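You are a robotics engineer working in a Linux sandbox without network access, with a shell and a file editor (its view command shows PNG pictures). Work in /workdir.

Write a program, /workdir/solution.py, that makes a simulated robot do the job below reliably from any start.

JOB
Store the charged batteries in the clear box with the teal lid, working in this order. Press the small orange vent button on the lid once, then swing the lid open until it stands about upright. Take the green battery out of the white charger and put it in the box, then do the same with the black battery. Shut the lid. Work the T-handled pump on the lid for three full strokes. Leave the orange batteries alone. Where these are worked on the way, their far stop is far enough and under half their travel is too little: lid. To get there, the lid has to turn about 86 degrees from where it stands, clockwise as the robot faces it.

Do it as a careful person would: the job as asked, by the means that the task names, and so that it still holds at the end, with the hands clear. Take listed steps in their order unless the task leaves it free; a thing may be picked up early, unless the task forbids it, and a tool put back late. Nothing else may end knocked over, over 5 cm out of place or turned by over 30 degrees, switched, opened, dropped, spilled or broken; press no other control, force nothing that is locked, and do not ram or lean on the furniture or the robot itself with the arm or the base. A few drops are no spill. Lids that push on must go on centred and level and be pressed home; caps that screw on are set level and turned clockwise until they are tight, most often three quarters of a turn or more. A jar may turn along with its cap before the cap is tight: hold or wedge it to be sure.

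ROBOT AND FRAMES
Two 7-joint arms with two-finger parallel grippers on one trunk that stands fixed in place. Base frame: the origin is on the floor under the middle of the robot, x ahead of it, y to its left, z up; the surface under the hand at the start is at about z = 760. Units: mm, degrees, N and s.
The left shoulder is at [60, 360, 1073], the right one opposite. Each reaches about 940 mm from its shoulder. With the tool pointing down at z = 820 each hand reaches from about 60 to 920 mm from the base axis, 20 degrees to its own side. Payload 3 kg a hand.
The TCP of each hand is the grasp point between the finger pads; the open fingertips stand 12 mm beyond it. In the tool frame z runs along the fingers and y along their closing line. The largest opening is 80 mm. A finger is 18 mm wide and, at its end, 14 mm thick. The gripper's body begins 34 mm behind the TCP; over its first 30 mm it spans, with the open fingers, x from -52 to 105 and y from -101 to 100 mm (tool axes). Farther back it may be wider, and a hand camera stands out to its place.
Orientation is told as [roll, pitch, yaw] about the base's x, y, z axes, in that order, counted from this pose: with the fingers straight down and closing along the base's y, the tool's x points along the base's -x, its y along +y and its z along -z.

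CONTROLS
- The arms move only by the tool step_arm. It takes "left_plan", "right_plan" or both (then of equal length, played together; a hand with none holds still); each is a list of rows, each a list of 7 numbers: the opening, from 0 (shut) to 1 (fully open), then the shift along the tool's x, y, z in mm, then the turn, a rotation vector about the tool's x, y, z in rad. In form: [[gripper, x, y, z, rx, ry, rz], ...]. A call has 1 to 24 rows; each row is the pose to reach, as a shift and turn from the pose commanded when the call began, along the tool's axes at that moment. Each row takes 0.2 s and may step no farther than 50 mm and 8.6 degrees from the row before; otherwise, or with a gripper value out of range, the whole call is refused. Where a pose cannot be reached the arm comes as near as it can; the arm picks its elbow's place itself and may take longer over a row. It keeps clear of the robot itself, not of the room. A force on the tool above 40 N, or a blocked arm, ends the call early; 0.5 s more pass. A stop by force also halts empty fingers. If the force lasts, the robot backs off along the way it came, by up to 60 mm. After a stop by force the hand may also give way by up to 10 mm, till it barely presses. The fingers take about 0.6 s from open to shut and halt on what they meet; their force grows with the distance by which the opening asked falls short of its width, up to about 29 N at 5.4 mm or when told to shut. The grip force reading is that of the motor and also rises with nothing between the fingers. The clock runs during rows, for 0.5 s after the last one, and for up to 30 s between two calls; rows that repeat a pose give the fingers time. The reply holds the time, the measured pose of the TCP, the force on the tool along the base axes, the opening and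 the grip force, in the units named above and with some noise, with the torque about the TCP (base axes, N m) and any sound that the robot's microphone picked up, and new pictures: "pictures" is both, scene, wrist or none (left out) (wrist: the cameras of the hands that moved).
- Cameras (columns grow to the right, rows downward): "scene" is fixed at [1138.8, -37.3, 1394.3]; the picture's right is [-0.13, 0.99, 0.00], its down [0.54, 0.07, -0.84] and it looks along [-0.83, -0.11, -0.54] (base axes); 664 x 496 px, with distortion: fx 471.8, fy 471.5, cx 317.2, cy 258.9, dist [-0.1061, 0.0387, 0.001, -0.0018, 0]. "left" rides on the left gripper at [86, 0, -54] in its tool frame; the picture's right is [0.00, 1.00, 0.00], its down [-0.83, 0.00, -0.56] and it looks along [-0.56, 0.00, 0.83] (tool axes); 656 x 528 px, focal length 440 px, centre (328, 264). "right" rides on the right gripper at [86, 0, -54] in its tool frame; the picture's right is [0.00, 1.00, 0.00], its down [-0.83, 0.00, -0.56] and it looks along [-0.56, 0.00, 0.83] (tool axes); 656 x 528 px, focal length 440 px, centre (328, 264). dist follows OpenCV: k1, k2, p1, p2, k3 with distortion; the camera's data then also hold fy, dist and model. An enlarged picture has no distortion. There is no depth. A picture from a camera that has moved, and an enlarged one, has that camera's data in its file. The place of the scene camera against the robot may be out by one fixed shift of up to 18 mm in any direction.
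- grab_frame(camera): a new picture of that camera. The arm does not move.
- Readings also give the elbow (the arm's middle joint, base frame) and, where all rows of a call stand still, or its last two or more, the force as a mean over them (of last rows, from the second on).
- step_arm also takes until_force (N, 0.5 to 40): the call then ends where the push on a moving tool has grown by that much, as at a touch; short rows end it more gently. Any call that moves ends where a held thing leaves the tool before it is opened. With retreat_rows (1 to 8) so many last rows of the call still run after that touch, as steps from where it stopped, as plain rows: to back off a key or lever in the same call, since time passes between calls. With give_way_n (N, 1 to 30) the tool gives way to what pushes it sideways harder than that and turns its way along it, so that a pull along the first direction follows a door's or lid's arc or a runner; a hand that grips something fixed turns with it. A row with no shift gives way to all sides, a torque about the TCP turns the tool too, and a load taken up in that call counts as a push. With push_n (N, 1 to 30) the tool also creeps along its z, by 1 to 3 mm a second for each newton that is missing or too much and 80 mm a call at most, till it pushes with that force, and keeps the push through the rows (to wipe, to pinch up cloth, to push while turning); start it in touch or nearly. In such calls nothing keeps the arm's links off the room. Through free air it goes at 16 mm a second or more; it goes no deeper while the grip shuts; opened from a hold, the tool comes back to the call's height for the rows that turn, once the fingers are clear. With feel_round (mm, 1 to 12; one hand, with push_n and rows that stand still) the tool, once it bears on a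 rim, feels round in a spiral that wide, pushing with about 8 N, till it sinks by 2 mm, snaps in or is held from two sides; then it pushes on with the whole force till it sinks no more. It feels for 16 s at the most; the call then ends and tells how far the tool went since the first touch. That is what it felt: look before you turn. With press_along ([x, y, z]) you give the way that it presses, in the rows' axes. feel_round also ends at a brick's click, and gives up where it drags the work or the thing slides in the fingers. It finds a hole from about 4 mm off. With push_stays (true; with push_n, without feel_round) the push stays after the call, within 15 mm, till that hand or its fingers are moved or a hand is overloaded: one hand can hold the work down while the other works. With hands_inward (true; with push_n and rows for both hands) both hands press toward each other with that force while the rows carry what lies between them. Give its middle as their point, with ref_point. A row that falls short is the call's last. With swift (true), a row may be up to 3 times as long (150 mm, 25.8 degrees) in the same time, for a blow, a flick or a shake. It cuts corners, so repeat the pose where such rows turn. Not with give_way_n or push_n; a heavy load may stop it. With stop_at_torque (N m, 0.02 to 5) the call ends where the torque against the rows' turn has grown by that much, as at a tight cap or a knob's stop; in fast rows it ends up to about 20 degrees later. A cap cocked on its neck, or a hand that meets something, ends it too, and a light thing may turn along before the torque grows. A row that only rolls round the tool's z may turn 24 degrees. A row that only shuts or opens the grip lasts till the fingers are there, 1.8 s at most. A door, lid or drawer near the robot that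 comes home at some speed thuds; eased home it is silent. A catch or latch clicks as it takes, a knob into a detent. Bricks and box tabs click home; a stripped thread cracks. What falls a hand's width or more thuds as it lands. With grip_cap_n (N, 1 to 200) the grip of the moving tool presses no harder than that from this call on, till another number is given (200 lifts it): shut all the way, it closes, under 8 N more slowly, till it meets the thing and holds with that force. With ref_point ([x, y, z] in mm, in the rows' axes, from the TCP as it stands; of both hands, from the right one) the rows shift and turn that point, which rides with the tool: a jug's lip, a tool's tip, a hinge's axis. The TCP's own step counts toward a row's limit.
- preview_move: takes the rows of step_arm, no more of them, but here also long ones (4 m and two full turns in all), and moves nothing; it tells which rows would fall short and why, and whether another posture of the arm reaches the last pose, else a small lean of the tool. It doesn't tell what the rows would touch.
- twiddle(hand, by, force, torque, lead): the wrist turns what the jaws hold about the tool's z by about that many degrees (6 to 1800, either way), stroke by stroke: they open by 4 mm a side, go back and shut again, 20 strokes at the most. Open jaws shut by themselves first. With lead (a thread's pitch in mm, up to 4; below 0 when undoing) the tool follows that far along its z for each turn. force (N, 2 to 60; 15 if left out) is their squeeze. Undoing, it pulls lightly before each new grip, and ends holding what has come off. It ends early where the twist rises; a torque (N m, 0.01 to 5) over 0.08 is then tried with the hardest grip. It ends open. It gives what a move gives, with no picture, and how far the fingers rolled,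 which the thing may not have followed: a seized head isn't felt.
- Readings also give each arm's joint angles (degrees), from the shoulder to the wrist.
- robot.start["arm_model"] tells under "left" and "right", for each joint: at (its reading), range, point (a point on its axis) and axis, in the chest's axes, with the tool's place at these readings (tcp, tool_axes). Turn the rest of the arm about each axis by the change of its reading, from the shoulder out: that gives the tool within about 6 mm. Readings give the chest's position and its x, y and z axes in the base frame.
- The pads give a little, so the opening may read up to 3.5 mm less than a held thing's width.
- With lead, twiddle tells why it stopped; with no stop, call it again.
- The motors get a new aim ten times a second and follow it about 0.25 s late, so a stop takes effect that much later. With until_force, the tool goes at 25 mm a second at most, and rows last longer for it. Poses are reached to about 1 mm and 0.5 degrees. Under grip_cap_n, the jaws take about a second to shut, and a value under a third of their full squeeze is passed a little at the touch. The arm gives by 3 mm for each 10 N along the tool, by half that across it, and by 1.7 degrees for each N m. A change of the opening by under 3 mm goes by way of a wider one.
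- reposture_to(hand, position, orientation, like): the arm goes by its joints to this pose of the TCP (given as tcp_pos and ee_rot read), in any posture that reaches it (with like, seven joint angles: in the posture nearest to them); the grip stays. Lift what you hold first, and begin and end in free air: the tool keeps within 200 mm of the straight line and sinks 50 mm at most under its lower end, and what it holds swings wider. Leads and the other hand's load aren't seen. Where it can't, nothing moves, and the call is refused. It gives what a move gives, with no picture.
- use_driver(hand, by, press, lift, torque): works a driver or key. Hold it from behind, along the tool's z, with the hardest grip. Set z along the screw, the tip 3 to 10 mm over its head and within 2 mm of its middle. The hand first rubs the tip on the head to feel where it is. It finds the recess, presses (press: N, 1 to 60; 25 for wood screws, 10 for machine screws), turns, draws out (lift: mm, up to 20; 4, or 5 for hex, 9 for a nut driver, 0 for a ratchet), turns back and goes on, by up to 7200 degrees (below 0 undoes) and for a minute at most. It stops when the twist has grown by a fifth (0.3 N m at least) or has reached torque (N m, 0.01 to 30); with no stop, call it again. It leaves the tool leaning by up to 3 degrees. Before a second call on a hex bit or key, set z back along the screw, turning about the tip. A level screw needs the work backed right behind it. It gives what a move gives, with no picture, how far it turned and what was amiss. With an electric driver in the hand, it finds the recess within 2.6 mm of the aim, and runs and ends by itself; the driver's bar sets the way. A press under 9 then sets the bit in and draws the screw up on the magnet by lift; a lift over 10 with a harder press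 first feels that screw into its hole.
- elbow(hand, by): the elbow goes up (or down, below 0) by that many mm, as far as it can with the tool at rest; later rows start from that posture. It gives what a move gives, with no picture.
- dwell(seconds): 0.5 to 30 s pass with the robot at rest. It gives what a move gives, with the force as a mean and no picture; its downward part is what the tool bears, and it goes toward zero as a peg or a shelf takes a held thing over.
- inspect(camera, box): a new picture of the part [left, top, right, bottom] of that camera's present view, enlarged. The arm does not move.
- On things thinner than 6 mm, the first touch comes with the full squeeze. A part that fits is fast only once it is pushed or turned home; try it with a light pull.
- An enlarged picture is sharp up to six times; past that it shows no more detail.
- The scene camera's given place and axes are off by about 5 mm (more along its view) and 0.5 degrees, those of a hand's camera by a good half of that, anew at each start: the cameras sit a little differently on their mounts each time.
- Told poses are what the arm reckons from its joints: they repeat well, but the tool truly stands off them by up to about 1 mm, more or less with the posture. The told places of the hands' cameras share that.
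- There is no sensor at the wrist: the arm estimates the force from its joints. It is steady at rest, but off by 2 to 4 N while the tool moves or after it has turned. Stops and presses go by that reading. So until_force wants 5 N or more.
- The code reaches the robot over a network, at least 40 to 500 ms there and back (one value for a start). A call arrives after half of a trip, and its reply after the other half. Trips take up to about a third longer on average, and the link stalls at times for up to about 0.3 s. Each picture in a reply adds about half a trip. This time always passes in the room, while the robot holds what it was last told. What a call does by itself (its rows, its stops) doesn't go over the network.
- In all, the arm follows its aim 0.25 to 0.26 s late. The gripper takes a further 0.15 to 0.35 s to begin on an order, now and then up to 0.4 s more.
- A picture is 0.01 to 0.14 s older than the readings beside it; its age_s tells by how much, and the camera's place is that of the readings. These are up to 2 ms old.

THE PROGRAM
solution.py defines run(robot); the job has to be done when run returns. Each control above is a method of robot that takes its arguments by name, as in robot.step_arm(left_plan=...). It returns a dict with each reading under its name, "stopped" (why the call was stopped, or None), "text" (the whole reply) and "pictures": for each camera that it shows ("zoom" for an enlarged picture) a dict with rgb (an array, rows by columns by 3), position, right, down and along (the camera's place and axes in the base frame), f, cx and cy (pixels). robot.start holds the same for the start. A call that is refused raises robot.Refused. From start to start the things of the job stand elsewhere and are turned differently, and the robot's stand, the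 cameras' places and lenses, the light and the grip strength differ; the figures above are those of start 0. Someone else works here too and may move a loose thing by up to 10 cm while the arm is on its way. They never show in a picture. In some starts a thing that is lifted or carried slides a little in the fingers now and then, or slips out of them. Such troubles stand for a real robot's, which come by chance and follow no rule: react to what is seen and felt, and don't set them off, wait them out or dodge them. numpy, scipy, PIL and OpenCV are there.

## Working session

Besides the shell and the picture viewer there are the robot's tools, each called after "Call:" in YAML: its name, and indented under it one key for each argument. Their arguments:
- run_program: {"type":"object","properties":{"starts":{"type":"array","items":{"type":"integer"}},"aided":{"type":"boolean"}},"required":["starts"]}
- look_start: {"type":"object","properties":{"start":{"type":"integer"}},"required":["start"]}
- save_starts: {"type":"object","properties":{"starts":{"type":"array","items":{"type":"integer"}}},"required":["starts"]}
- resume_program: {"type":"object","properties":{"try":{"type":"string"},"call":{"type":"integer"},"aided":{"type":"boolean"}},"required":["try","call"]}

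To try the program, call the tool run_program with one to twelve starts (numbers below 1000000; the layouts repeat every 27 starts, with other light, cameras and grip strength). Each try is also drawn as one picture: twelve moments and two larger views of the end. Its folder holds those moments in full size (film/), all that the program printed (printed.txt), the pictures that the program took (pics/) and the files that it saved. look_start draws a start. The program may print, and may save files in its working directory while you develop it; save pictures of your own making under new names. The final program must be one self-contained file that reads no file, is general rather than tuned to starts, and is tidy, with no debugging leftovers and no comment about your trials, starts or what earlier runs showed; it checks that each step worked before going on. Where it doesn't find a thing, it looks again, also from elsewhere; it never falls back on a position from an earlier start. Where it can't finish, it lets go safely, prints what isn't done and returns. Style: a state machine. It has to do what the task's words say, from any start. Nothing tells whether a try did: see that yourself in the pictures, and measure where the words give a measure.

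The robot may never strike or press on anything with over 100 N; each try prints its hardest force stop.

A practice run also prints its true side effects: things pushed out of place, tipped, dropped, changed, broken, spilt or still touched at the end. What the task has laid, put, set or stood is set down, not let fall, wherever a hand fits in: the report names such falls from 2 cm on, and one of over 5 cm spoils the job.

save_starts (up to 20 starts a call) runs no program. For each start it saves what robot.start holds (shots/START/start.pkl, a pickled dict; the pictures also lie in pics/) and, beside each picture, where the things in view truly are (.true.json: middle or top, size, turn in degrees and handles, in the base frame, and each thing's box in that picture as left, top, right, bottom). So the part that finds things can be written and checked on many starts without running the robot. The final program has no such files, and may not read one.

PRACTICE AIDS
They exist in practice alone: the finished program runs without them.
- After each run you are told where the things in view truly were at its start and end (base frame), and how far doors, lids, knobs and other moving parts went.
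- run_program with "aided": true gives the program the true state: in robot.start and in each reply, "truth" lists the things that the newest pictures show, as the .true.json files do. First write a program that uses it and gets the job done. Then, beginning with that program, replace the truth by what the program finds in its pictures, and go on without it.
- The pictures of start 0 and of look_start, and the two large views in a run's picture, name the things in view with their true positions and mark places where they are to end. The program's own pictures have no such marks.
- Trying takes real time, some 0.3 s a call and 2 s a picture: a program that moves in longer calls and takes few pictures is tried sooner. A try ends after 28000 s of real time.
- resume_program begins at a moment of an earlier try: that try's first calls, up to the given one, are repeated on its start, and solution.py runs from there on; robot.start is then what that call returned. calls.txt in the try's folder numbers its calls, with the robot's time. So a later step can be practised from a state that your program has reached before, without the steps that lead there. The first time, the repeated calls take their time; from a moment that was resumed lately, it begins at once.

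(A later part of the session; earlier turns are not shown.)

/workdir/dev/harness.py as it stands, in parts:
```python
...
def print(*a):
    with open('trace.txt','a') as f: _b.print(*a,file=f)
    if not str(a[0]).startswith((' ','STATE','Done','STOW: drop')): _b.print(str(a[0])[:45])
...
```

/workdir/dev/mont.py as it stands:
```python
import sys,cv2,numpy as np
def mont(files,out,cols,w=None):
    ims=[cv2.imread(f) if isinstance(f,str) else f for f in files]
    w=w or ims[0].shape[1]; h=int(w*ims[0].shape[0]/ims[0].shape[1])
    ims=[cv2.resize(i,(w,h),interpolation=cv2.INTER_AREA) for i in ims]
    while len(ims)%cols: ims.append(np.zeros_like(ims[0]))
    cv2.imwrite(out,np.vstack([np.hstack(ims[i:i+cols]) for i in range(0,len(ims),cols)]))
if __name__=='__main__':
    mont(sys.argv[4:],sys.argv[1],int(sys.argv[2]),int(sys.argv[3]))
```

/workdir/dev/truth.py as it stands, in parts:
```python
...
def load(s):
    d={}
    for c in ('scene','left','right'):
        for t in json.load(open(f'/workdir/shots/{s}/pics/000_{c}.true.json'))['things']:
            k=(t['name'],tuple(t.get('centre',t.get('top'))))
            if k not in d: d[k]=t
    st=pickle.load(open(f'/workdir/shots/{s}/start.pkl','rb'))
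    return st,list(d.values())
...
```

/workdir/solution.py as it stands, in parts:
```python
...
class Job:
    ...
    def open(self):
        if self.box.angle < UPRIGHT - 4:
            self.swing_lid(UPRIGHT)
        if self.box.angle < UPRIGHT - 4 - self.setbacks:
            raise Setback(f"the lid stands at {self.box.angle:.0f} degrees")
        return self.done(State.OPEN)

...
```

Call:
run_program:
  starts: [30012,30013,30014,30015,30016,30017,30018,30019,30020,30021,30022,30023]
  aided: false

```text
start 30012: the program ran to its end; ended at 237 s after 81 calls; force stops 0; side effects: none; picture: runs/023_start30012/film.png
truly, at the start (base frame, mm): vent key middle [649.0, -14.0, 862.0], slid to -0.0 (shut 0.0, open 2.0); lid middle [603.0, 24.0, 857.0], turned to -0.0 degrees (shut 0.0, open 90.0); rechargeable battery middle [840.0, -58.0, 786.0], turned -90.0 degrees; rechargeable battery middle [840.0, -102.0, 786.0], turned -90.0 degrees; pump handle middle [603.0, 37.0, 932.0], slid to -0.0 (shut 0.0, open 40.0); desk fan vanes middle [824.0, -441.0, 1025.0], turned to 0.0 degrees (shut 0.0, open 180.0); rechargeable battery middle [640.0, -230.0, 767.0], turned -90.0 degrees; rechargeable battery middle [640.0, -260.0, 767.0], turned -90.0 degrees
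truly, at the end (base frame, mm): vent key middle [649.0, -13.0, 862.0], slid to -0.0 (shut 0.0, open 2.0); lid middle [603.0, 25.0, 857.0], turned to -0.0 degrees (shut 0.0, open 90.0); rechargeable battery middle [614.0, 6.0, 771.0], turned 15.0 degrees; rechargeable battery middle [590.0, 7.0, 771.0], turned 2.0 degrees; pump handle middle [603.0, 38.0, 932.0], slid to -0.0 (shut 0.0, open 40.0)
truly, parts that move: vent key slides from 0 (shut) to 2 (open) mm: -0 at the start, -0 to 1.6 on the way, -0 at the end; lid turns from 0 (shut) to 90 (open) degrees: -0 at the start, -0 to 89.1 on the way, -0 at the end; pump handle slides from 0 (shut) to 40 (open) mm: -0 at the start, -0 to 40 on the way, -0 at the end; desk fan vanes turns from 0 (shut) to 180 (open) degrees: 0 at the start, 0 to 0 on the way, 0 at the end; left desk drawer slides from 0 (shut) to 355 (open) mm: 0 at the start, 0 to 0 on the way, 0 at the end; right desk drawer slides from 0 (shut) to 355 (open) mm: 0 at the start, 0 to 0 on the way, 0 at the end; spring contact slides from 0 (shut) to 2 (open) mm: 1.5 at the start, -0 to 1.6 on the way, -0 at the end
Done: press the vent button.
Done: open the lid.
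Done: put the green battery in the box.
Done: put the black battery in the box.
Done: shut the lid.
Done: work the pump for three strokes.
The job is done.

start 30013: the program ran to its end; ended at 244 s after 86 calls; force stops 0; side effects: none; picture: runs/023_start30013/film.png
truly, at the start (base frame, mm): vent key middle [503.0, 48.0, 862.0], slid to -0.0 (shut 0.0, open 2.0); lid middle [538.0, 96.0, 857.0], turned to -0.0 degrees (shut 0.0, open 90.0); rechargeable battery middle [790.0, -8.0, 786.0], turned -90.0 degrees; vacuum box top [541.0, 96.0, 764.0], turned -85.0 degrees; rechargeable battery middle [790.0, -52.0, 786.0], turned -90.0 degrees; pump handle middle [551.0, 97.0, 932.0], slid to -0.0 (shut 0.0, open 40.0); vacuum box middle [548.0, 97.0, 804.0], turned -85.0 degrees
truly, at the end (base frame, mm): vent key middle [507.0, 48.0, 862.0], slid to -0.0 (shut 0.0, open 2.0); lid middle [542.0, 96.0, 857.0], turned to -0.0 degrees (shut 0.0, open 90.0); rechargeable battery middle [548.0, 104.0, 771.0], turned -63.0 degrees; vacuum box top [545.0, 96.0, 764.0], turned -85.0 degrees; rechargeable battery middle [522.0, 115.0, 771.0], turned 134.0 degrees; pump handle middle [555.0, 97.0, 932.0], slid to -0.0 (shut 0.0, open 40.0); desk fan vanes middle [775.0, -391.0, 1025.0], turned to 0.0 degrees (shut 0.0, open 180.0)
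truly, parts that move: vent key slides from 0 (shut) to 2 (open) mm: -0 at the start, -0 to 1.6 on the way, -0 at the end; lid turns from 0 (shut) to 90 (open) degrees: -0 at the start, -0 to 89.6 on the way, -0 at the end; pump handle slides from 0 (shut) to 40 (open) mm: -0 at the start, -0 to 40 on the way, -0 at the end; desk fan vanes turns from 0 (shut) to 180 (open) degrees: 0 at the start, 0 to 0 on the way, 0 at the end; spring contact slides from 0 (shut) to 2 (open) mm: 1.5 at the start, -0 to 1.6 on the way, -0 at the end; right desk drawer slides from 0 (shut) to 355 (open) mm: 0 at the start, 0 to 0 on the way, 0 at the end; left desk drawer slides from 0 (shut) to 355 (open) mm: 0 at the start, 0 to 0 on the way, 0 at the end
Done: press the vent button.
Done: open the lid.
Done: put the green battery in the box.
Done: put the black battery in the box.
Done: shut the lid.
Done: work the pump for three strokes.
The job is done.

start 30014: the program ran to its end; ended at 238 s after 89 calls; force stops 0; side effects: none; picture: runs/023_start30014/film.png
truly, at the start (base frame, mm): vent key middle [558.0, 154.0, 862.0], slid to -0.0 (shut 0.0, open 2.0); lid middle [507.0, 184.0, 857.0], turned to -0.0 degrees (shut 0.0, open 90.0); rechargeable battery middle [740.0, 42.0, 786.0], turned -90.0 degrees; rechargeable battery middle [740.0, -2.0, 786.0], turned -90.0 degrees; pump handle middle [504.0, 197.0, 932.0], slid to -0.0 (shut 0.0, open 40.0); desk fan vanes middle [725.0, -341.0, 1025.0], turned to 0.0 degrees (shut 0.0, open 180.0)
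truly, at the end (base frame, mm): vent key middle [557.0, 158.0, 862.0], slid to -0.0 (shut 0.0, open 2.0); lid middle [505.0, 187.0, 857.0], turned to 0.0 degrees (shut 0.0, open 90.0); rechargeable battery middle [491.0, 155.0, 771.0], turned -4.0 degrees; vacuum box top [504.0, 190.0, 764.0], turned 11.0 degrees; rechargeable battery middle [530.0, 232.0, 771.0], turned -28.0 degrees; pump handle middle [503.0, 200.0, 932.0], slid to -0.0 (shut 0.0, open 40.0); desk fan vanes middle [725.0, -341.0, 1025.0], turned to 0.0 degrees (shut 0.0, open 180.0)
truly, parts that move: vent key slides from 0 (shut) to 2 (open) mm: -0 at the start, -0 to 1.9 on the way, -0 at the end; lid turns from 0 (shut) to 90 (open) degrees: -0 at the start, -0 to 88.6 on the way, 0 at the end; pump handle slides from 0 (shut) to 40 (open) mm: -0 at the start, -0 to 40 on the way, -0 at the end; desk fan vanes turns from 0 (shut) to 180 (open) degrees: 0 at the start, 0 to 0 on the way, 0 at the end; left desk drawer slides from 0 (shut) to 355 (open) mm: 0 at the start, 0 to 0 on the way, 0 at the end; desk lamp switch slides from 0 (shut) to 2 (open) mm: -0 at the start, -0 to -0 on the way, -0 at the end; spring contact slides from 0 (shut) to 2 (open) mm: 1.5 at the start, -0 to 1.6 on the way, -0 at the end
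Done: press the vent button.
Done: open the lid.
STOW: stopped in row 9 (left hand): the held thing left the tool; the commanded pose is now the measured one
Done: put the green battery in the box.
Done: put the black battery in the box.
Done: shut the lid.
Done: work the pump for three strokes.
The job is done.

start 30015: the program ran to its end; ended at 248 s after 90 calls; force stops 0; side effects: none; picture: runs/023_start30015/film.png
truly, at the start (base frame, mm): vent key middle [474.0, 73.0, 862.0], slid to -0.0 (shut 0.0, open 2.0); lid middle [513.0, 28.0, 857.0], turned to -0.0 degrees (shut 0.0, open 90.0); rechargeable battery middle [740.0, -58.0, 786.0], turned -90.0 degrees; rechargeable battery middle [740.0, -102.0, 786.0], turned -90.0 degrees; pump handle middle [512.0, 15.0, 932.0], slid to -0.0 (shut 0.0, open 40.0); desk fan vanes middle [724.0, -441.0, 1025.0], turned to 0.0 degrees (shut 0.0, open 180.0); rechargeable battery middle [540.0, -230.0, 767.0], turned -90.0 degrees; rechargeable battery middle [540.0, -260.0, 767.0], turned -90.0 degrees
truly, at the end (base frame, mm): vent key middle [473.0, 70.0, 863.0], slid to -0.0 (shut 0.0, open 2.0); lid middle [512.0, 25.0, 857.0], turned to 0.1 degrees (shut 0.0, open 90.0); pump handle middle [511.0, 12.0, 932.0], slid to -0.0 (shut 0.0, open 40.0); desk fan vanes middle [724.0, -441.0, 1025.0], turned to 0.0 degrees (shut 0.0, open 180.0)
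truly, parts that move: vent key slides from 0 (shut) to 2 (open) mm: -0 at the start, -0 to 1.6 on the way, -0 at the end; lid turns from 0 (shut) to 90 (open) degrees: -0 at the start, -0 to 88.6 on the way, 0.1 at the end; pump handle slides from 0 (shut) to 40 (open) mm: -0 at the start, -0 to 40 on the way, -0 at the end; desk fan vanes turns from 0 (shut) to 180 (open) degrees: 0 at the start, 0 to 0 on the way, 0 at the end; spring contact slides from 0 (shut) to 2 (open) mm: 1.5 at the start, -0 to 1.6 on the way, -0 at the end; desk lamp switch slides from 0 (shut) to 2 (open) mm: -0 at the start, -0 to -0 on the way, -0 at the end
Done: press the vent button.
Done: open the lid.
Done: put the green battery in the box.
Done: put the black battery in the box.
Done: shut the lid.
Done: work the pump for three strokes.
The job is done.

start 30016: the program ran to its end; ended at 232 s after 90 calls; force stops 0; side effects: none; picture: runs/023_start30016/film.png
truly, at the start (base frame, mm): vent key middle [458.0, 153.0, 862.0], slid to -0.0 (shut 0.0, open 2.0); lid middle [498.0, 109.0, 857.0], turned to -0.0 degrees (shut 0.0, open 90.0); rechargeable battery middle [740.0, -8.0, 786.0], turned -90.0 degrees; rechargeable battery middle [740.0, -52.0, 786.0], turned -90.0 degrees; pump handle middle [497.0, 96.0, 932.0], slid to -0.0 (shut 0.0, open 40.0); desk fan vanes middle [724.0, -391.0, 1025.0], turned to 0.0 degrees (shut 0.0, open 180.0); vacuum box middle [497.0, 98.0, 804.0], turned 173.0 degrees; desk lamp middle [751.0, 420.0, 988.0], turned -80.0 degrees
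truly, at the end (base frame, mm): vent key middle [456.0, 150.0, 862.0], slid to -0.0 (shut 0.0, open 2.0); lid middle [496.0, 106.0, 857.0], turned to -0.0 degrees (shut 0.0, open 90.0); pump handle middle [494.0, 93.0, 932.0], slid to -0.0 (shut 0.0, open 40.0); desk fan vanes middle [724.0, -391.0, 1025.0], turned to 0.0 degrees (shut 0.0, open 180.0)
truly, parts that move: vent key slides from 0 (shut) to 2 (open) mm: -0 at the start, -0 to 1.7 on the way, -0 at the end; lid turns from 0 (shut) to 90 (open) degrees: -0 at the start, -0 to 88.7 on the way, -0 at the end; pump handle slides from 0 (shut) to 40 (open) mm: -0 at the start, -0 to 40 on the way, -0 at the end; desk fan vanes turns from 0 (shut) to 180 (open) degrees: 0 at the start, 0 to 0 on the way, 0 at the end; spring contact slides from 0 (shut) to 2 (open) mm: 1.5 at the start, -0 to 1.6 on the way, -0 at the end; desk lamp switch slides from 0 (shut) to 2 (open) mm: -0 at the start, -0 to -0 on the way, -0 at the end
Done: press the vent button.
Done: open the lid.
Done: put the green battery in the box.
Done: put the black battery in the box.
Done: shut the lid.
Done: work the pump for three strokes.
The job is done.

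start 30017: the program ran to its end; ended at 243 s after 85 calls; force stops 0; side effects: none; picture: runs/023_start30017/film.png
truly, at the start (base frame, mm): vent key middle [545.0, -122.0, 862.0], slid to -0.0 (shut 0.0, open 2.0); lid middle [589.0, -162.0, 857.0], turned to -0.0 degrees (shut 0.0, open 90.0); rechargeable battery middle [790.0, -158.0, 786.0], turned -90.0 degrees; rechargeable battery middle [790.0, -202.0, 786.0], turned -90.0 degrees; pump handle middle [589.0, -175.0, 932.0], slid to -0.0 (shut 0.0, open 40.0); desk fan vanes middle [774.0, -541.0, 1025.0], turned to 0.0 degrees (shut 0.0, open 180.0)
truly, at the end (base frame, mm): vent key middle [543.0, -125.0, 862.0], slid to -0.0 (shut 0.0, open 2.0); lid middle [586.0, -166.0, 857.0], turned to 0.0 degrees (shut 0.0, open 90.0); pump handle middle [586.0, -179.0, 932.0], slid to -0.0 (shut 0.0, open 40.0); desk fan vanes middle [774.0, -541.0, 1025.0], turned to 0.0 degrees (shut 0.0, open 180.0)
truly, parts that move: vent key slides from 0 (shut) to 2 (open) mm: -0 at the start, -0 to 1.7 on the way, -0 at the end; lid turns from 0 (shut) to 90 (open) degrees: -0 at the start, -0 to 88.2 on the way, 0 at the end; pump handle slides from 0 (shut) to 40 (open) mm: -0 at the start, -0 to 40 on the way, -0 at the end; desk fan vanes turns from 0 (shut) to 180 (open) degrees: 0 at the start, 0 to 0 on the way, 0 at the end; left desk drawer slides from 0 (shut) to 355 (open) mm: 0 at the start, 0 to 0 on the way, 0 at the end; right desk drawer slides from 0 (shut) to 355 (open) mm: 0 at the start, 0 to 0 on the way, 0 at the end; spring contact slides from 0 (shut) to 2 (open) mm: 1.5 at the start, -0 to 1.6 on the way, -0 at the end; desk fan speed dial turns from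 0 (shut) to 120 (open) degrees: 0 at the start, 0 to 0 on the way, 0 at the end
Done: press the vent button.
Done: open the lid.
Done: put the green battery in the box.
Done: put the black battery in the box.
Done: shut the lid.
Done: work the pump for three strokes.
The job is done.

start 30018: the program ran to its end; ended at 226 s after 82 calls; force stops 0; side effects: none; picture: runs/023_start30018/film.png
truly, at the start (base frame, mm): vent key middle [470.0, 42.0, 862.0], slid to -0.0 (shut 0.0, open 2.0); lid middle [447.0, -13.0, 857.0], turned to -0.0 degrees (shut 0.0, open 90.0); rechargeable battery middle [640.0, -8.0, 786.0], turned -90.0 degrees; vacuum box top [444.0, -14.0, 764.0], turned 108.0 degrees; rechargeable battery middle [640.0, -52.0, 786.0], turned -90.0 degrees; pump handle middle [434.0, -17.0, 932.0], slid to -0.0 (shut 0.0, open 40.0); desk fan vanes middle [624.0, -391.0, 1025.0], turned to 0.0 degrees (shut 0.0, open 180.0); desk lamp middle [651.0, 420.0, 988.0], turned -80.0 degrees; desk fan middle [665.0, -401.0, 959.0], turned -105.0 degrees; charging pad middle [620.0, 170.0, 766.0], turned -90.0 degrees; charging pad plug middle [888.0, 190.0, 940.0], turned -90.0 degrees; desk fan speed dial middle [597.0, -383.0, 807.0], turned to 0.0 degrees (shut 0.0, open 120.0); rechargeable battery middle [440.0, -210.0, 767.0], turned -90.0 degrees
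truly, at the end (base frame, mm): vent key middle [466.0, 44.0, 862.0], slid to -0.0 (shut 0.0, open 2.0); lid middle [443.0, -11.0, 857.0], turned to 0.0 degrees (shut 0.0, open 90.0); rechargeable battery middle [459.0, 11.0, 771.0], turned -67.0 degrees; vacuum box top [440.0, -12.0, 764.0], turned 108.0 degrees; rechargeable battery middle [470.0, -12.0, 771.0], turned -72.0 degrees; pump handle middle [430.0, -15.0, 932.0], slid to -0.0 (shut 0.0, open 40.0); desk fan vanes middle [624.0, -391.0, 1025.0], turned to 0.0 degrees (shut 0.0, open 180.0)
truly, parts that move: vent key slides from 0 (shut) to 2 (open) mm: -0 at the start, -0 to 1.7 on the way, -0 at the end; lid turns from 0 (shut) to 90 (open) degrees: -0 at the start, -0 to 88.5 on the way, 0 at the end; pump handle slides from 0 (shut) to 40 (open) mm: -0 at the start, -0 to 40 on the way, -0 at the end; desk fan vanes turns from 0 (shut) to 180 (open) degrees: 0 at the start, 0 to 0 on the way, 0 at the end; desk fan speed dial turns from 0 (shut) to 120 (open) degrees: 0 at the start, 0 to 0 on the way, 0 at the end; right desk drawer slides from 0 (shut) to 355 (open) mm: 0 at the start, 0 to 0 on the way, 0 at the end; spring contact slides from 0 (shut) to 2 (open) mm: 1.5 at the start, -0 to 1.6 on the way, -0 at the end
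Done: press the vent button.
Done: open the lid.
Done: put the green battery in the box.
Done: put the black battery in the box.
Done: shut the lid.
Done: work the pump for three strokes.
The job is done.

start 30019: the program ran to its end; ended at 210 s after 84 calls; force stops 0; side effects: none; picture: runs/023_start30019/film.png
truly, at the start (base frame, mm): vent key middle [537.0, -6.0, 862.0], slid to -0.0 (shut 0.0, open 2.0); lid middle [484.0, -32.0, 857.0], turned to -0.0 degrees (shut 0.0, open 90.0); rechargeable battery middle [690.0, -8.0, 786.0], turned -90.0 degrees; rechargeable battery middle [690.0, -52.0, 786.0], turned -90.0 degrees; pump handle middle [472.0, -27.0, 932.0], slid to -0.0 (shut 0.0, open 40.0); desk fan vanes middle [675.0, -391.0, 1025.0], turned to 0.0 degrees (shut 0.0, open 180.0); desk fan middle [715.0, -401.0, 959.0], turned -105.0 degrees; desk fan speed dial middle [647.0, -383.0, 807.0], turned to 0.0 degrees (shut 0.0, open 120.0); charging pad plug middle [938.0, 190.0, 940.0], turned -90.0 degrees; desk lamp middle [701.0, 420.0, 988.0], turned -80.0 degrees; charging pad middle [670.0, 170.0, 766.0], turned -90.0 degrees; desk fan plug middle [938.0, -210.0, 940.0], turned -90.0 degrees
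truly, at the end (base frame, mm): vent key middle [533.0, -6.0, 862.0], slid to -0.0 (shut 0.0, open 2.0); lid middle [480.0, -32.0, 857.0], turned to -0.0 degrees (shut 0.0, open 90.0); rechargeable battery middle [501.0, -29.0, 771.0], turned -115.0 degrees; rechargeable battery middle [499.0, -56.0, 771.0], turned 66.0 degrees; pump handle middle [468.0, -27.0, 932.0], slid to -0.0 (shut 0.0, open 40.0); desk fan vanes middle [675.0, -391.0, 1025.0], turned to 0.0 degrees (shut 0.0, open 180.0)
truly, parts that move: vent key slides from 0 (shut) to 2 (open) mm: -0 at the start, -0 to 1.8 on the way, -0 at the end; lid turns from 0 (shut) to 90 (open) degrees: -0 at the start, -0 to 88.9 on the way, -0 at the end; pump handle slides from 0 (shut) to 40 (open) mm: -0 at the start, -0 to 40 on the way, -0 at the end; desk fan vanes turns from 0 (shut) to 180 (open) degrees: 0 at the start, 0 to 0 on the way, 0 at the end; desk fan speed dial turns from 0 (shut) to 120 (open) degrees: 0 at the start, 0 to 0 on the way, 0 at the end; spring contact slides from 0 (shut) to 2 (open) mm: 1.5 at the start, -0 to 1.6 on the way, -0 at the end
Done: press the vent button.
Done: open the lid.
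Done: put the green battery in the box.
Done: put the black battery in the box.
Done: shut the lid.
Done: work the pump for three strokes.
The job is done.

start 30020: the program ran to its end; ended at 204 s after 85 calls; force stops 0; side effects: none; picture: runs/023_start30020/film.png
truly, at the start (base frame, mm): vent key middle [681.0, 78.0, 862.0], slid to -0.0 (shut 0.0, open 2.0); lid middle [634.0, 41.0, 857.0], turned to -0.0 degrees (shut 0.0, open 90.0); rechargeable battery middle [840.0, -8.0, 786.0], turned -90.0 degrees; rechargeable battery middle [840.0, -52.0, 786.0], turned -90.0 degrees; pump handle middle [621.0, 44.0, 932.0], slid to -0.0 (shut 0.0, open 40.0); desk fan vanes middle [824.0, -391.0, 1025.0], turned to 0.0 degrees (shut 0.0, open 180.0)
truly, at the end (base frame, mm): vent key middle [678.0, 78.0, 862.0], slid to -0.0 (shut 0.0, open 2.0); lid middle [631.0, 42.0, 857.0], turned to -0.0 degrees (shut 0.0, open 90.0); rechargeable battery middle [599.0, 92.0, 771.0], turned -101.0 degrees; rechargeable battery middle [632.0, 30.0, 771.0], turned -96.0 degrees; pump handle middle [618.0, 45.0, 932.0], slid to -0.0 (shut 0.0, open 40.0)
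truly, parts that move: vent key slides from 0 (shut) to 2 (open) mm: -0 at the start, -0 to 1.9 on the way, -0 at the end; lid turns from 0 (shut) to 90 (open) degrees: -0 at the start, -0 to 89 on the way, -0 at the end; pump handle slides from 0 (shut) to 40 (open) mm: -0 at the start, -0 to 40 on the way, -0 at the end; desk fan vanes turns from 0 (shut) to 180 (open) degrees: 0 at the start, 0 to 0 on the way, 0 at the end; left desk drawer slides from 0 (shut) to 355 (open) mm: 0 at the start, 0 to 0 on the way, 0 at the end; desk lamp switch slides from 0 (shut) to 2 (open) mm: -0 at the start, -0 to -0 on the way, -0 at the end; desk fan speed dial turns from 0 (shut) to 120 (open) degrees: 0 at the start, 0 to 0 on the way, 0 at the end; spring contact slides from 0 (shut) to 2 (open) mm: 1.5 at the start, -0 to 1.6 on the way, -0 at the end
Done: press the vent button.
Done: open the lid.
Done: put the green battery in the box.
Done: put the black battery in the box.
Done: shut the lid.
Done: work the pump for three strokes.
The job is done.

start 30021: the program ran to its end; ended at 236 s after 93 calls; force stops 0; side effects: none; picture: runs/023_start30021/film.png
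truly, at the start (base frame, mm): vent key middle [623.0, -178.0, 862.0], slid to -0.0 (shut 0.0, open 2.0); lid middle [565.0, -162.0, 857.0], turned to -0.0 degrees (shut 0.0, open 90.0); rechargeable battery middle [740.0, -108.0, 786.0], turned -90.0 degrees; rechargeable battery middle [740.0, -152.0, 786.0], turned -90.0 degrees; pump handle middle [560.0, -150.0, 932.0], slid to -0.0 (shut 0.0, open 40.0); desk fan vanes middle [725.0, -491.0, 1025.0], turned to 0.0 degrees (shut 0.0, open 180.0); charging pad plug middle [988.0, 90.0, 940.0], turned -90.0 degrees; charging pad middle [720.0, 70.0, 766.0], turned -90.0 degrees
truly, at the end (base frame, mm): vent key middle [621.0, -175.0, 862.0], slid to -0.0 (shut 0.0, open 2.0); lid middle [564.0, -159.0, 857.0], turned to -0.0 degrees (shut 0.0, open 90.0); rechargeable battery middle [588.0, -180.0, 771.0], turned -156.0 degrees; rechargeable battery middle [563.0, -186.0, 771.0], turned -154.0 degrees; pump handle middle [558.0, -148.0, 932.0], slid to -0.0 (shut 0.0, open 40.0); desk fan vanes middle [725.0, -491.0, 1025.0], turned to 0.0 degrees (shut 0.0, open 180.0)
truly, parts that move: vent key slides from 0 (shut) to 2 (open) mm: -0 at the start, -0 to 1.7 on the way, -0 at the end; lid turns from 0 (shut) to 90 (open) degrees: -0 at the start, -0 to 88.7 on the way, -0 at the end; pump handle slides from 0 (shut) to 40 (open) mm: -0 at the start, -0 to 40 on the way, -0 at the end; desk fan vanes turns from 0 (shut) to 180 (open) degrees: 0 at the start, 0 to 0 on the way, 0 at the end; right desk drawer slides from 0 (shut) to 355 (open) mm: 0 at the start, 0 to 0 on the way, 0 at the end; desk fan speed dial turns from 0 (shut) to 120 (open) degrees: 0 at the start, 0 to 0 on the way, 0 at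 the end; spring contact slides from 0 (shut) to 2 (open) mm: 1.5 at the start, -0 to 1.6 on the way, -0 at the end
Done: press the vent button.
Done: open the lid.
Done: put the green battery in the box.
Done: put the black battery in the box.
Done: shut the lid.
Done: work the pump for three strokes.
The job is done.

start 30022: the program ran to its end; ended at 220 s after 90 calls; force stops 0; side effects: none; picture: runs/023_start30022/film.png
truly, at the start (base frame, mm): vent key middle [519.0, 35.0, 862.0], slid to -0.0 (shut 0.0, open 2.0); lid middle [562.0, 75.0, 857.0], turned to -0.0 degrees (shut 0.0, open 90.0); rechargeable battery middle [790.0, -58.0, 786.0], turned -90.0 degrees; rechargeable battery middle [790.0, -102.0, 786.0], turned -90.0 degrees; pump handle middle [575.0, 74.0, 932.0], slid to -0.0 (shut 0.0, open 40.0); desk fan vanes middle [774.0, -441.0, 1025.0], turned to 0.0 degrees (shut 0.0, open 180.0); rechargeable battery middle [590.0, -260.0, 767.0], turned -90.0 degrees; rechargeable battery middle [590.0, -230.0, 767.0], turned -90.0 degrees; vacuum box middle [572.0, 74.0, 804.0], turned -96.0 degrees
truly, at the end (base frame, mm): vent key middle [520.0, 38.0, 862.0], slid to -0.0 (shut 0.0, open 2.0); lid middle [564.0, 78.0, 857.0], turned to -0.0 degrees (shut 0.0, open 90.0); rechargeable battery middle [552.0, 66.0, 771.0], turned 84.0 degrees; vacuum box top [567.0, 78.0, 764.0], turned -96.0 degrees; rechargeable battery middle [548.0, 95.0, 771.0], turned -95.0 degrees; pump handle middle [577.0, 77.0, 932.0], slid to -0.0 (shut 0.0, open 40.0); desk fan vanes middle [774.0, -441.0, 1025.0], turned to 0.0 degrees (shut 0.0, open 180.0)
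truly, parts that move: vent key slides from 0 (shut) to 2 (open) mm: -0 at the start, -0 to 1.6 on the way, -0 at the end; lid turns from 0 (shut) to 90 (open) degrees: -0 at the start, -0 to 89.7 on the way, -0 at the end; pump handle slides from 0 (shut) to 40 (open) mm: -0 at the start, -0 to 40 on the way, -0 at the end; desk fan vanes turns from 0 (shut) to 180 (open) degrees: 0 at the start, 0 to 0 on the way, 0 at the end; left desk drawer slides from 0 (shut) to 355 (open) mm: 0 at the start, 0 to 0 on the way, 0 at the end; spring contact slides from 0 (shut) to 2 (open) mm: 1.5 at the start, -0 to 1.6 on the way, -0 at the end; desk lamp switch slides from 0 (shut) to 2 (open) mm: -0 at the start, -0 to -0 on the way, -0 at the end
Done: press the vent button.
Done: open the lid.
Done: put the green battery in the box.
Done: put the black battery in the box.
Done: shut the lid.
Done: work the pump for three strokes.
The job is done.

start 30023: the program ran to its end; ended at 191 s after 82 calls; force stops 0; side effects: none; picture: runs/023_start30023/film.png
truly, at the start (base frame, mm): vent key middle [615.0, -150.0, 862.0], slid to -0.0 (shut 0.0, open 2.0); lid middle [557.0, -141.0, 857.0], turned to -0.0 degrees (shut 0.0, open 90.0); rechargeable battery middle [740.0, -108.0, 786.0], turned -90.0 degrees; rechargeable battery middle [740.0, -152.0, 786.0], turned -90.0 degrees; pump handle middle [550.0, -130.0, 932.0], slid to -0.0 (shut 0.0, open 40.0); desk fan vanes middle [725.0, -491.0, 1025.0], turned to 0.0 degrees (shut 0.0, open 180.0); desk fan middle [765.0, -501.0, 959.0], turned -105.0 degrees; desk fan speed dial middle [697.0, -483.0, 807.0], turned to 0.0 degrees (shut 0.0, open 120.0); rechargeable battery middle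 [540.0, -310.0, 767.0], turned -90.0 degrees; rechargeable battery middle [540.0, -280.0, 767.0], turned -90.0 degrees
truly, at the end (base frame, mm): vent key middle [612.0, -146.0, 862.0], slid to -0.0 (shut 0.0, open 2.0); lid middle [554.0, -137.0, 857.0], turned to -0.0 degrees (shut 0.0, open 90.0); rechargeable battery middle [582.0, -155.0, 771.0], turned -148.0 degrees; rechargeable battery middle [557.0, -167.0, 771.0], turned -147.0 degrees; pump handle middle [547.0, -126.0, 932.0], slid to -0.0 (shut 0.0, open 40.0); desk fan vanes middle [725.0, -491.0, 1025.0], turned to 0.0 degrees (shut 0.0, open 180.0)
truly, parts that move: vent key slides from 0 (shut) to 2 (open) mm: -0 at the start, -0 to 2 on the way, -0 at the end; lid turns from 0 (shut) to 90 (open) degrees: -0 at the start, -0 to 88.8 on the way, -0 at the end; pump handle slides from 0 (shut) to 40 (open) mm: -0 at the start, -0 to 40 on the way, -0 at the end; desk fan vanes turns from 0 (shut) to 180 (open) degrees: 0 at the start, 0 to 0 on the way, 0 at the end; desk fan speed dial turns from 0 (shut) to 120 (open) degrees: 0 at the start, 0 to 0 on the way, 0 at the end; spring contact slides from 0 (shut) to 2 (open) mm: 1.5 at the start, -0 to 1.6 on the way, -0 at the end; right desk drawer slides from 0 (shut) to 355 (open) mm: 0 at the start, 0 to 0 on the way, 0 at the end; left desk drawer slides from 0 (shut) to 355 (open) mm: 0 at the start, 0 to 0 on the way, 0 at the end
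Done: press the vent button.
Done: open the lid.
Done: put the green battery in the box.
Done: put the black battery in the box.
Done: shut the lid.
Done: work the pump for three strokes.
The job is done.
```

```bash
cd /workdir && python3 - <<'E'
import sys,cv2,glob,json; sys.path.insert(0,'dev')
from mont import mont
ims=[]
for s in range(30012,30024):
    F=[f for f in sorted(glob.glob(f'runs/023_start{s}/pics/*.png')) if 'scene' not in f and '/000' not in f]
    G=[f for f in F if abs(json.load(open(f[:-3]+'json'))['position'][2]-1072)<8]
    im=cv2.resize(cv2.imread(G[-1]),(656,528))[:330]; cv2.putText(im,str(s),(5,45),0,1.4,(0,0,255),3); ims.append(im)
    C=[l.split() for l in open(f'runs/023_start{s}/calls.txt')]; k=max(i for i,c in enumerate(C) if c[3]=='grab_frame'); j=max(i for i,c in enumerate(C[:k]) if c[3]=='grab_frame')
    print(s,len(G),[round(float(C[i][1])-float(C[i-1][1]),1) for i in range(j+1,k)])
mont(ims,'/tmp/m.jpg',4,400)
for f in sorted(glob.glob('runs/023_start30014/pics/*.json'))[7:15]: print(f[-15:],json.load(open(f))['position'])
E
sed -n '22,48p' runs/023_start30014/calls.txt | awk '{printf "%s:%s:%s ",$1,$2,substr($4,1,4)}'; cmp solution.py runs/023_start30014/solution.py && echo same
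```

```text
30012 4 [1.7, 6.0, 1.8, 1.8, 3.4, 3.4, 3.5, 3.4, 3.4, 3.5, 1.8, 1.6]
30013 4 [1.6, 6.0, 1.7, 1.8, 3.3, 3.4, 3.4, 3.4, 3.3, 3.5, 1.8, 1.5]
30014 3 [1.2, 5.6, 1.5, 1.4, 3.1, 3.0, 3.0, 3.1, 3.0, 3.1, 1.4, 1.3]
30015 4 [1.5, 5.8, 1.8, 1.6, 3.2, 3.3, 3.2, 3.2, 3.2, 3.2, 1.6, 1.5]
30016 4 [1.1, 5.6, 1.4, 1.4, 3.0, 3.0, 3.0, 3.0, 3.0, 3.0, 1.4, 1.2]
30017 4 [1.7, 5.9, 1.9, 1.9, 3.3, 3.4, 3.4, 3.5, 3.3, 3.4, 1.8, 1.6]
30018 4 [1.6, 6.0, 2.0, 1.8, 3.3, 3.5, 3.3, 3.4, 3.4, 3.3, 1.8, 1.5]
30019 4 [1.2, 5.7, 1.8, 1.4, 3.1, 3.1, 3.1, 3.1, 3.2, 3.1, 1.5, 1.3]
30020 4 [1.0, 5.6, 1.3, 1.4, 3.0, 2.9, 3.0, 2.9, 3.0, 3.0, 1.3, 1.3]
30021 4 [1.2, 5.7, 1.5, 1.4, 3.1, 3.1, 3.1, 3.1, 3.1, 3.1, 1.5, 1.4]
30022 4 [1.0, 5.7, 1.5, 1.4, 3.0, 3.0, 3.0, 3.0, 3.1, 3.0, 1.4, 1.2]
30023 4 [1.1, 5.5, 1.4, 1.4, 2.9, 3.0, 2.9, 3.0, 3.0, 2.9, 1.4, 1.1]
s/028_left.json [504.9, 186.4, 1145.7]
/029_scene.json [1207.0, -397.0, 1766.9]
s/035_left.json [655.0, 42.4, 948.1]
s/053_left.json [516.5, 120.6, 1172.4]
/054_scene.json [1207.0, -397.0, 1766.9]
s/059_left.json [654.5, -1.2, 948.0]
s/071_left.json [514.0, 70.8, 976.5]
s/079_left.json [512.4, 83.6, 1074.2]
22:64.0:step 23:67.9:repo 24:71.9:step 25:72.1:grab 26:73.2:step 27:74.3:step 28:80.8:step 29:81.9:step 30:83.7:step 31:85.4:step 32:89.5:step 33:92.6:step 34:96.4:repo 35:100.1:step 36:102.5:step 37:104.0:step 38:106.3:step 39:106.4:grab 40:109.8:grab 41:115.5:step 42:117.1:repo 43:121.1:step 44:121.3:grab 45:122.4:step 46:123.7:step 47:130.2:step 48:131.7:step same
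```

View /tmp/m.jpg

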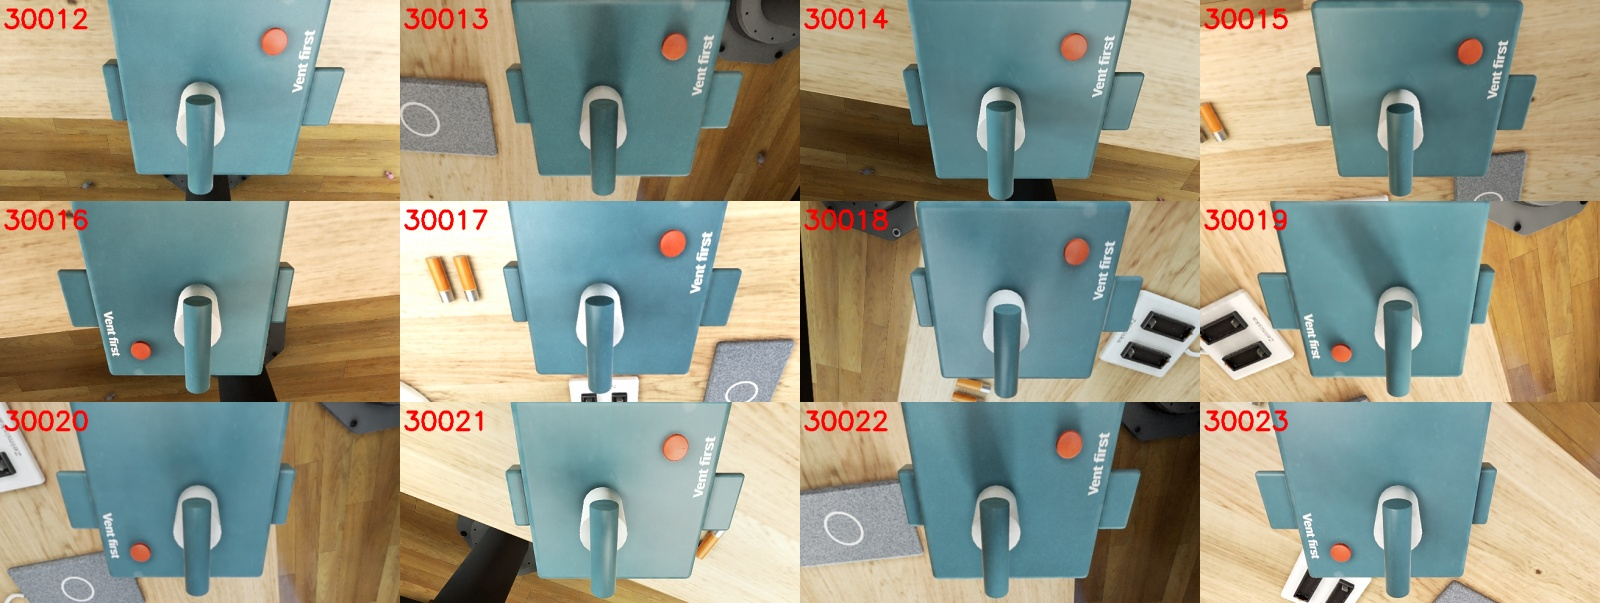

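```bash
cd /workdir && python3 - <<'E'
import sys,cv2,glob,json; sys.path.insert(0,'dev')
from mont import mont
ims=[]
for s in range(30012,30024):
    F=[f for f in sorted(glob.glob(f'runs/023_start{s}/pics/*.png')) if 'scene' not in f and '/000' not in f]
    G=[f for f in F if abs(json.load(open(f[:-3]+'json'))['position'][2]-1072)<8]
    im=cv2.resize(cv2.imread(G[-3]),(656,528))[:330]; cv2.putText(im,str(s),(5,45),0,1.4,(0,0,255),3); ims.append(im)
mont(ims,'/tmp/m.jpg',4,380)
E
awk 'length>100' solution.py; grep -n "truth\|pickle\|harness\|trial\|debug\|_Spy" solution.py
```

```text
(no output)
```

View /tmp/m.jpg

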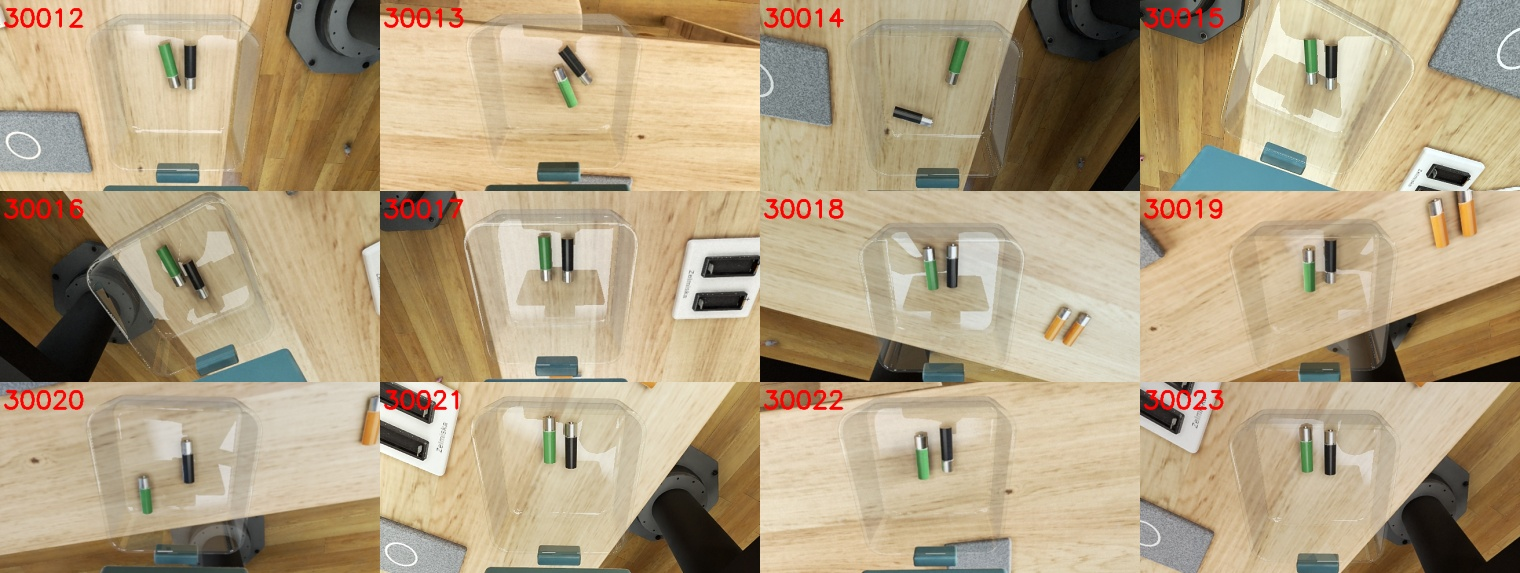

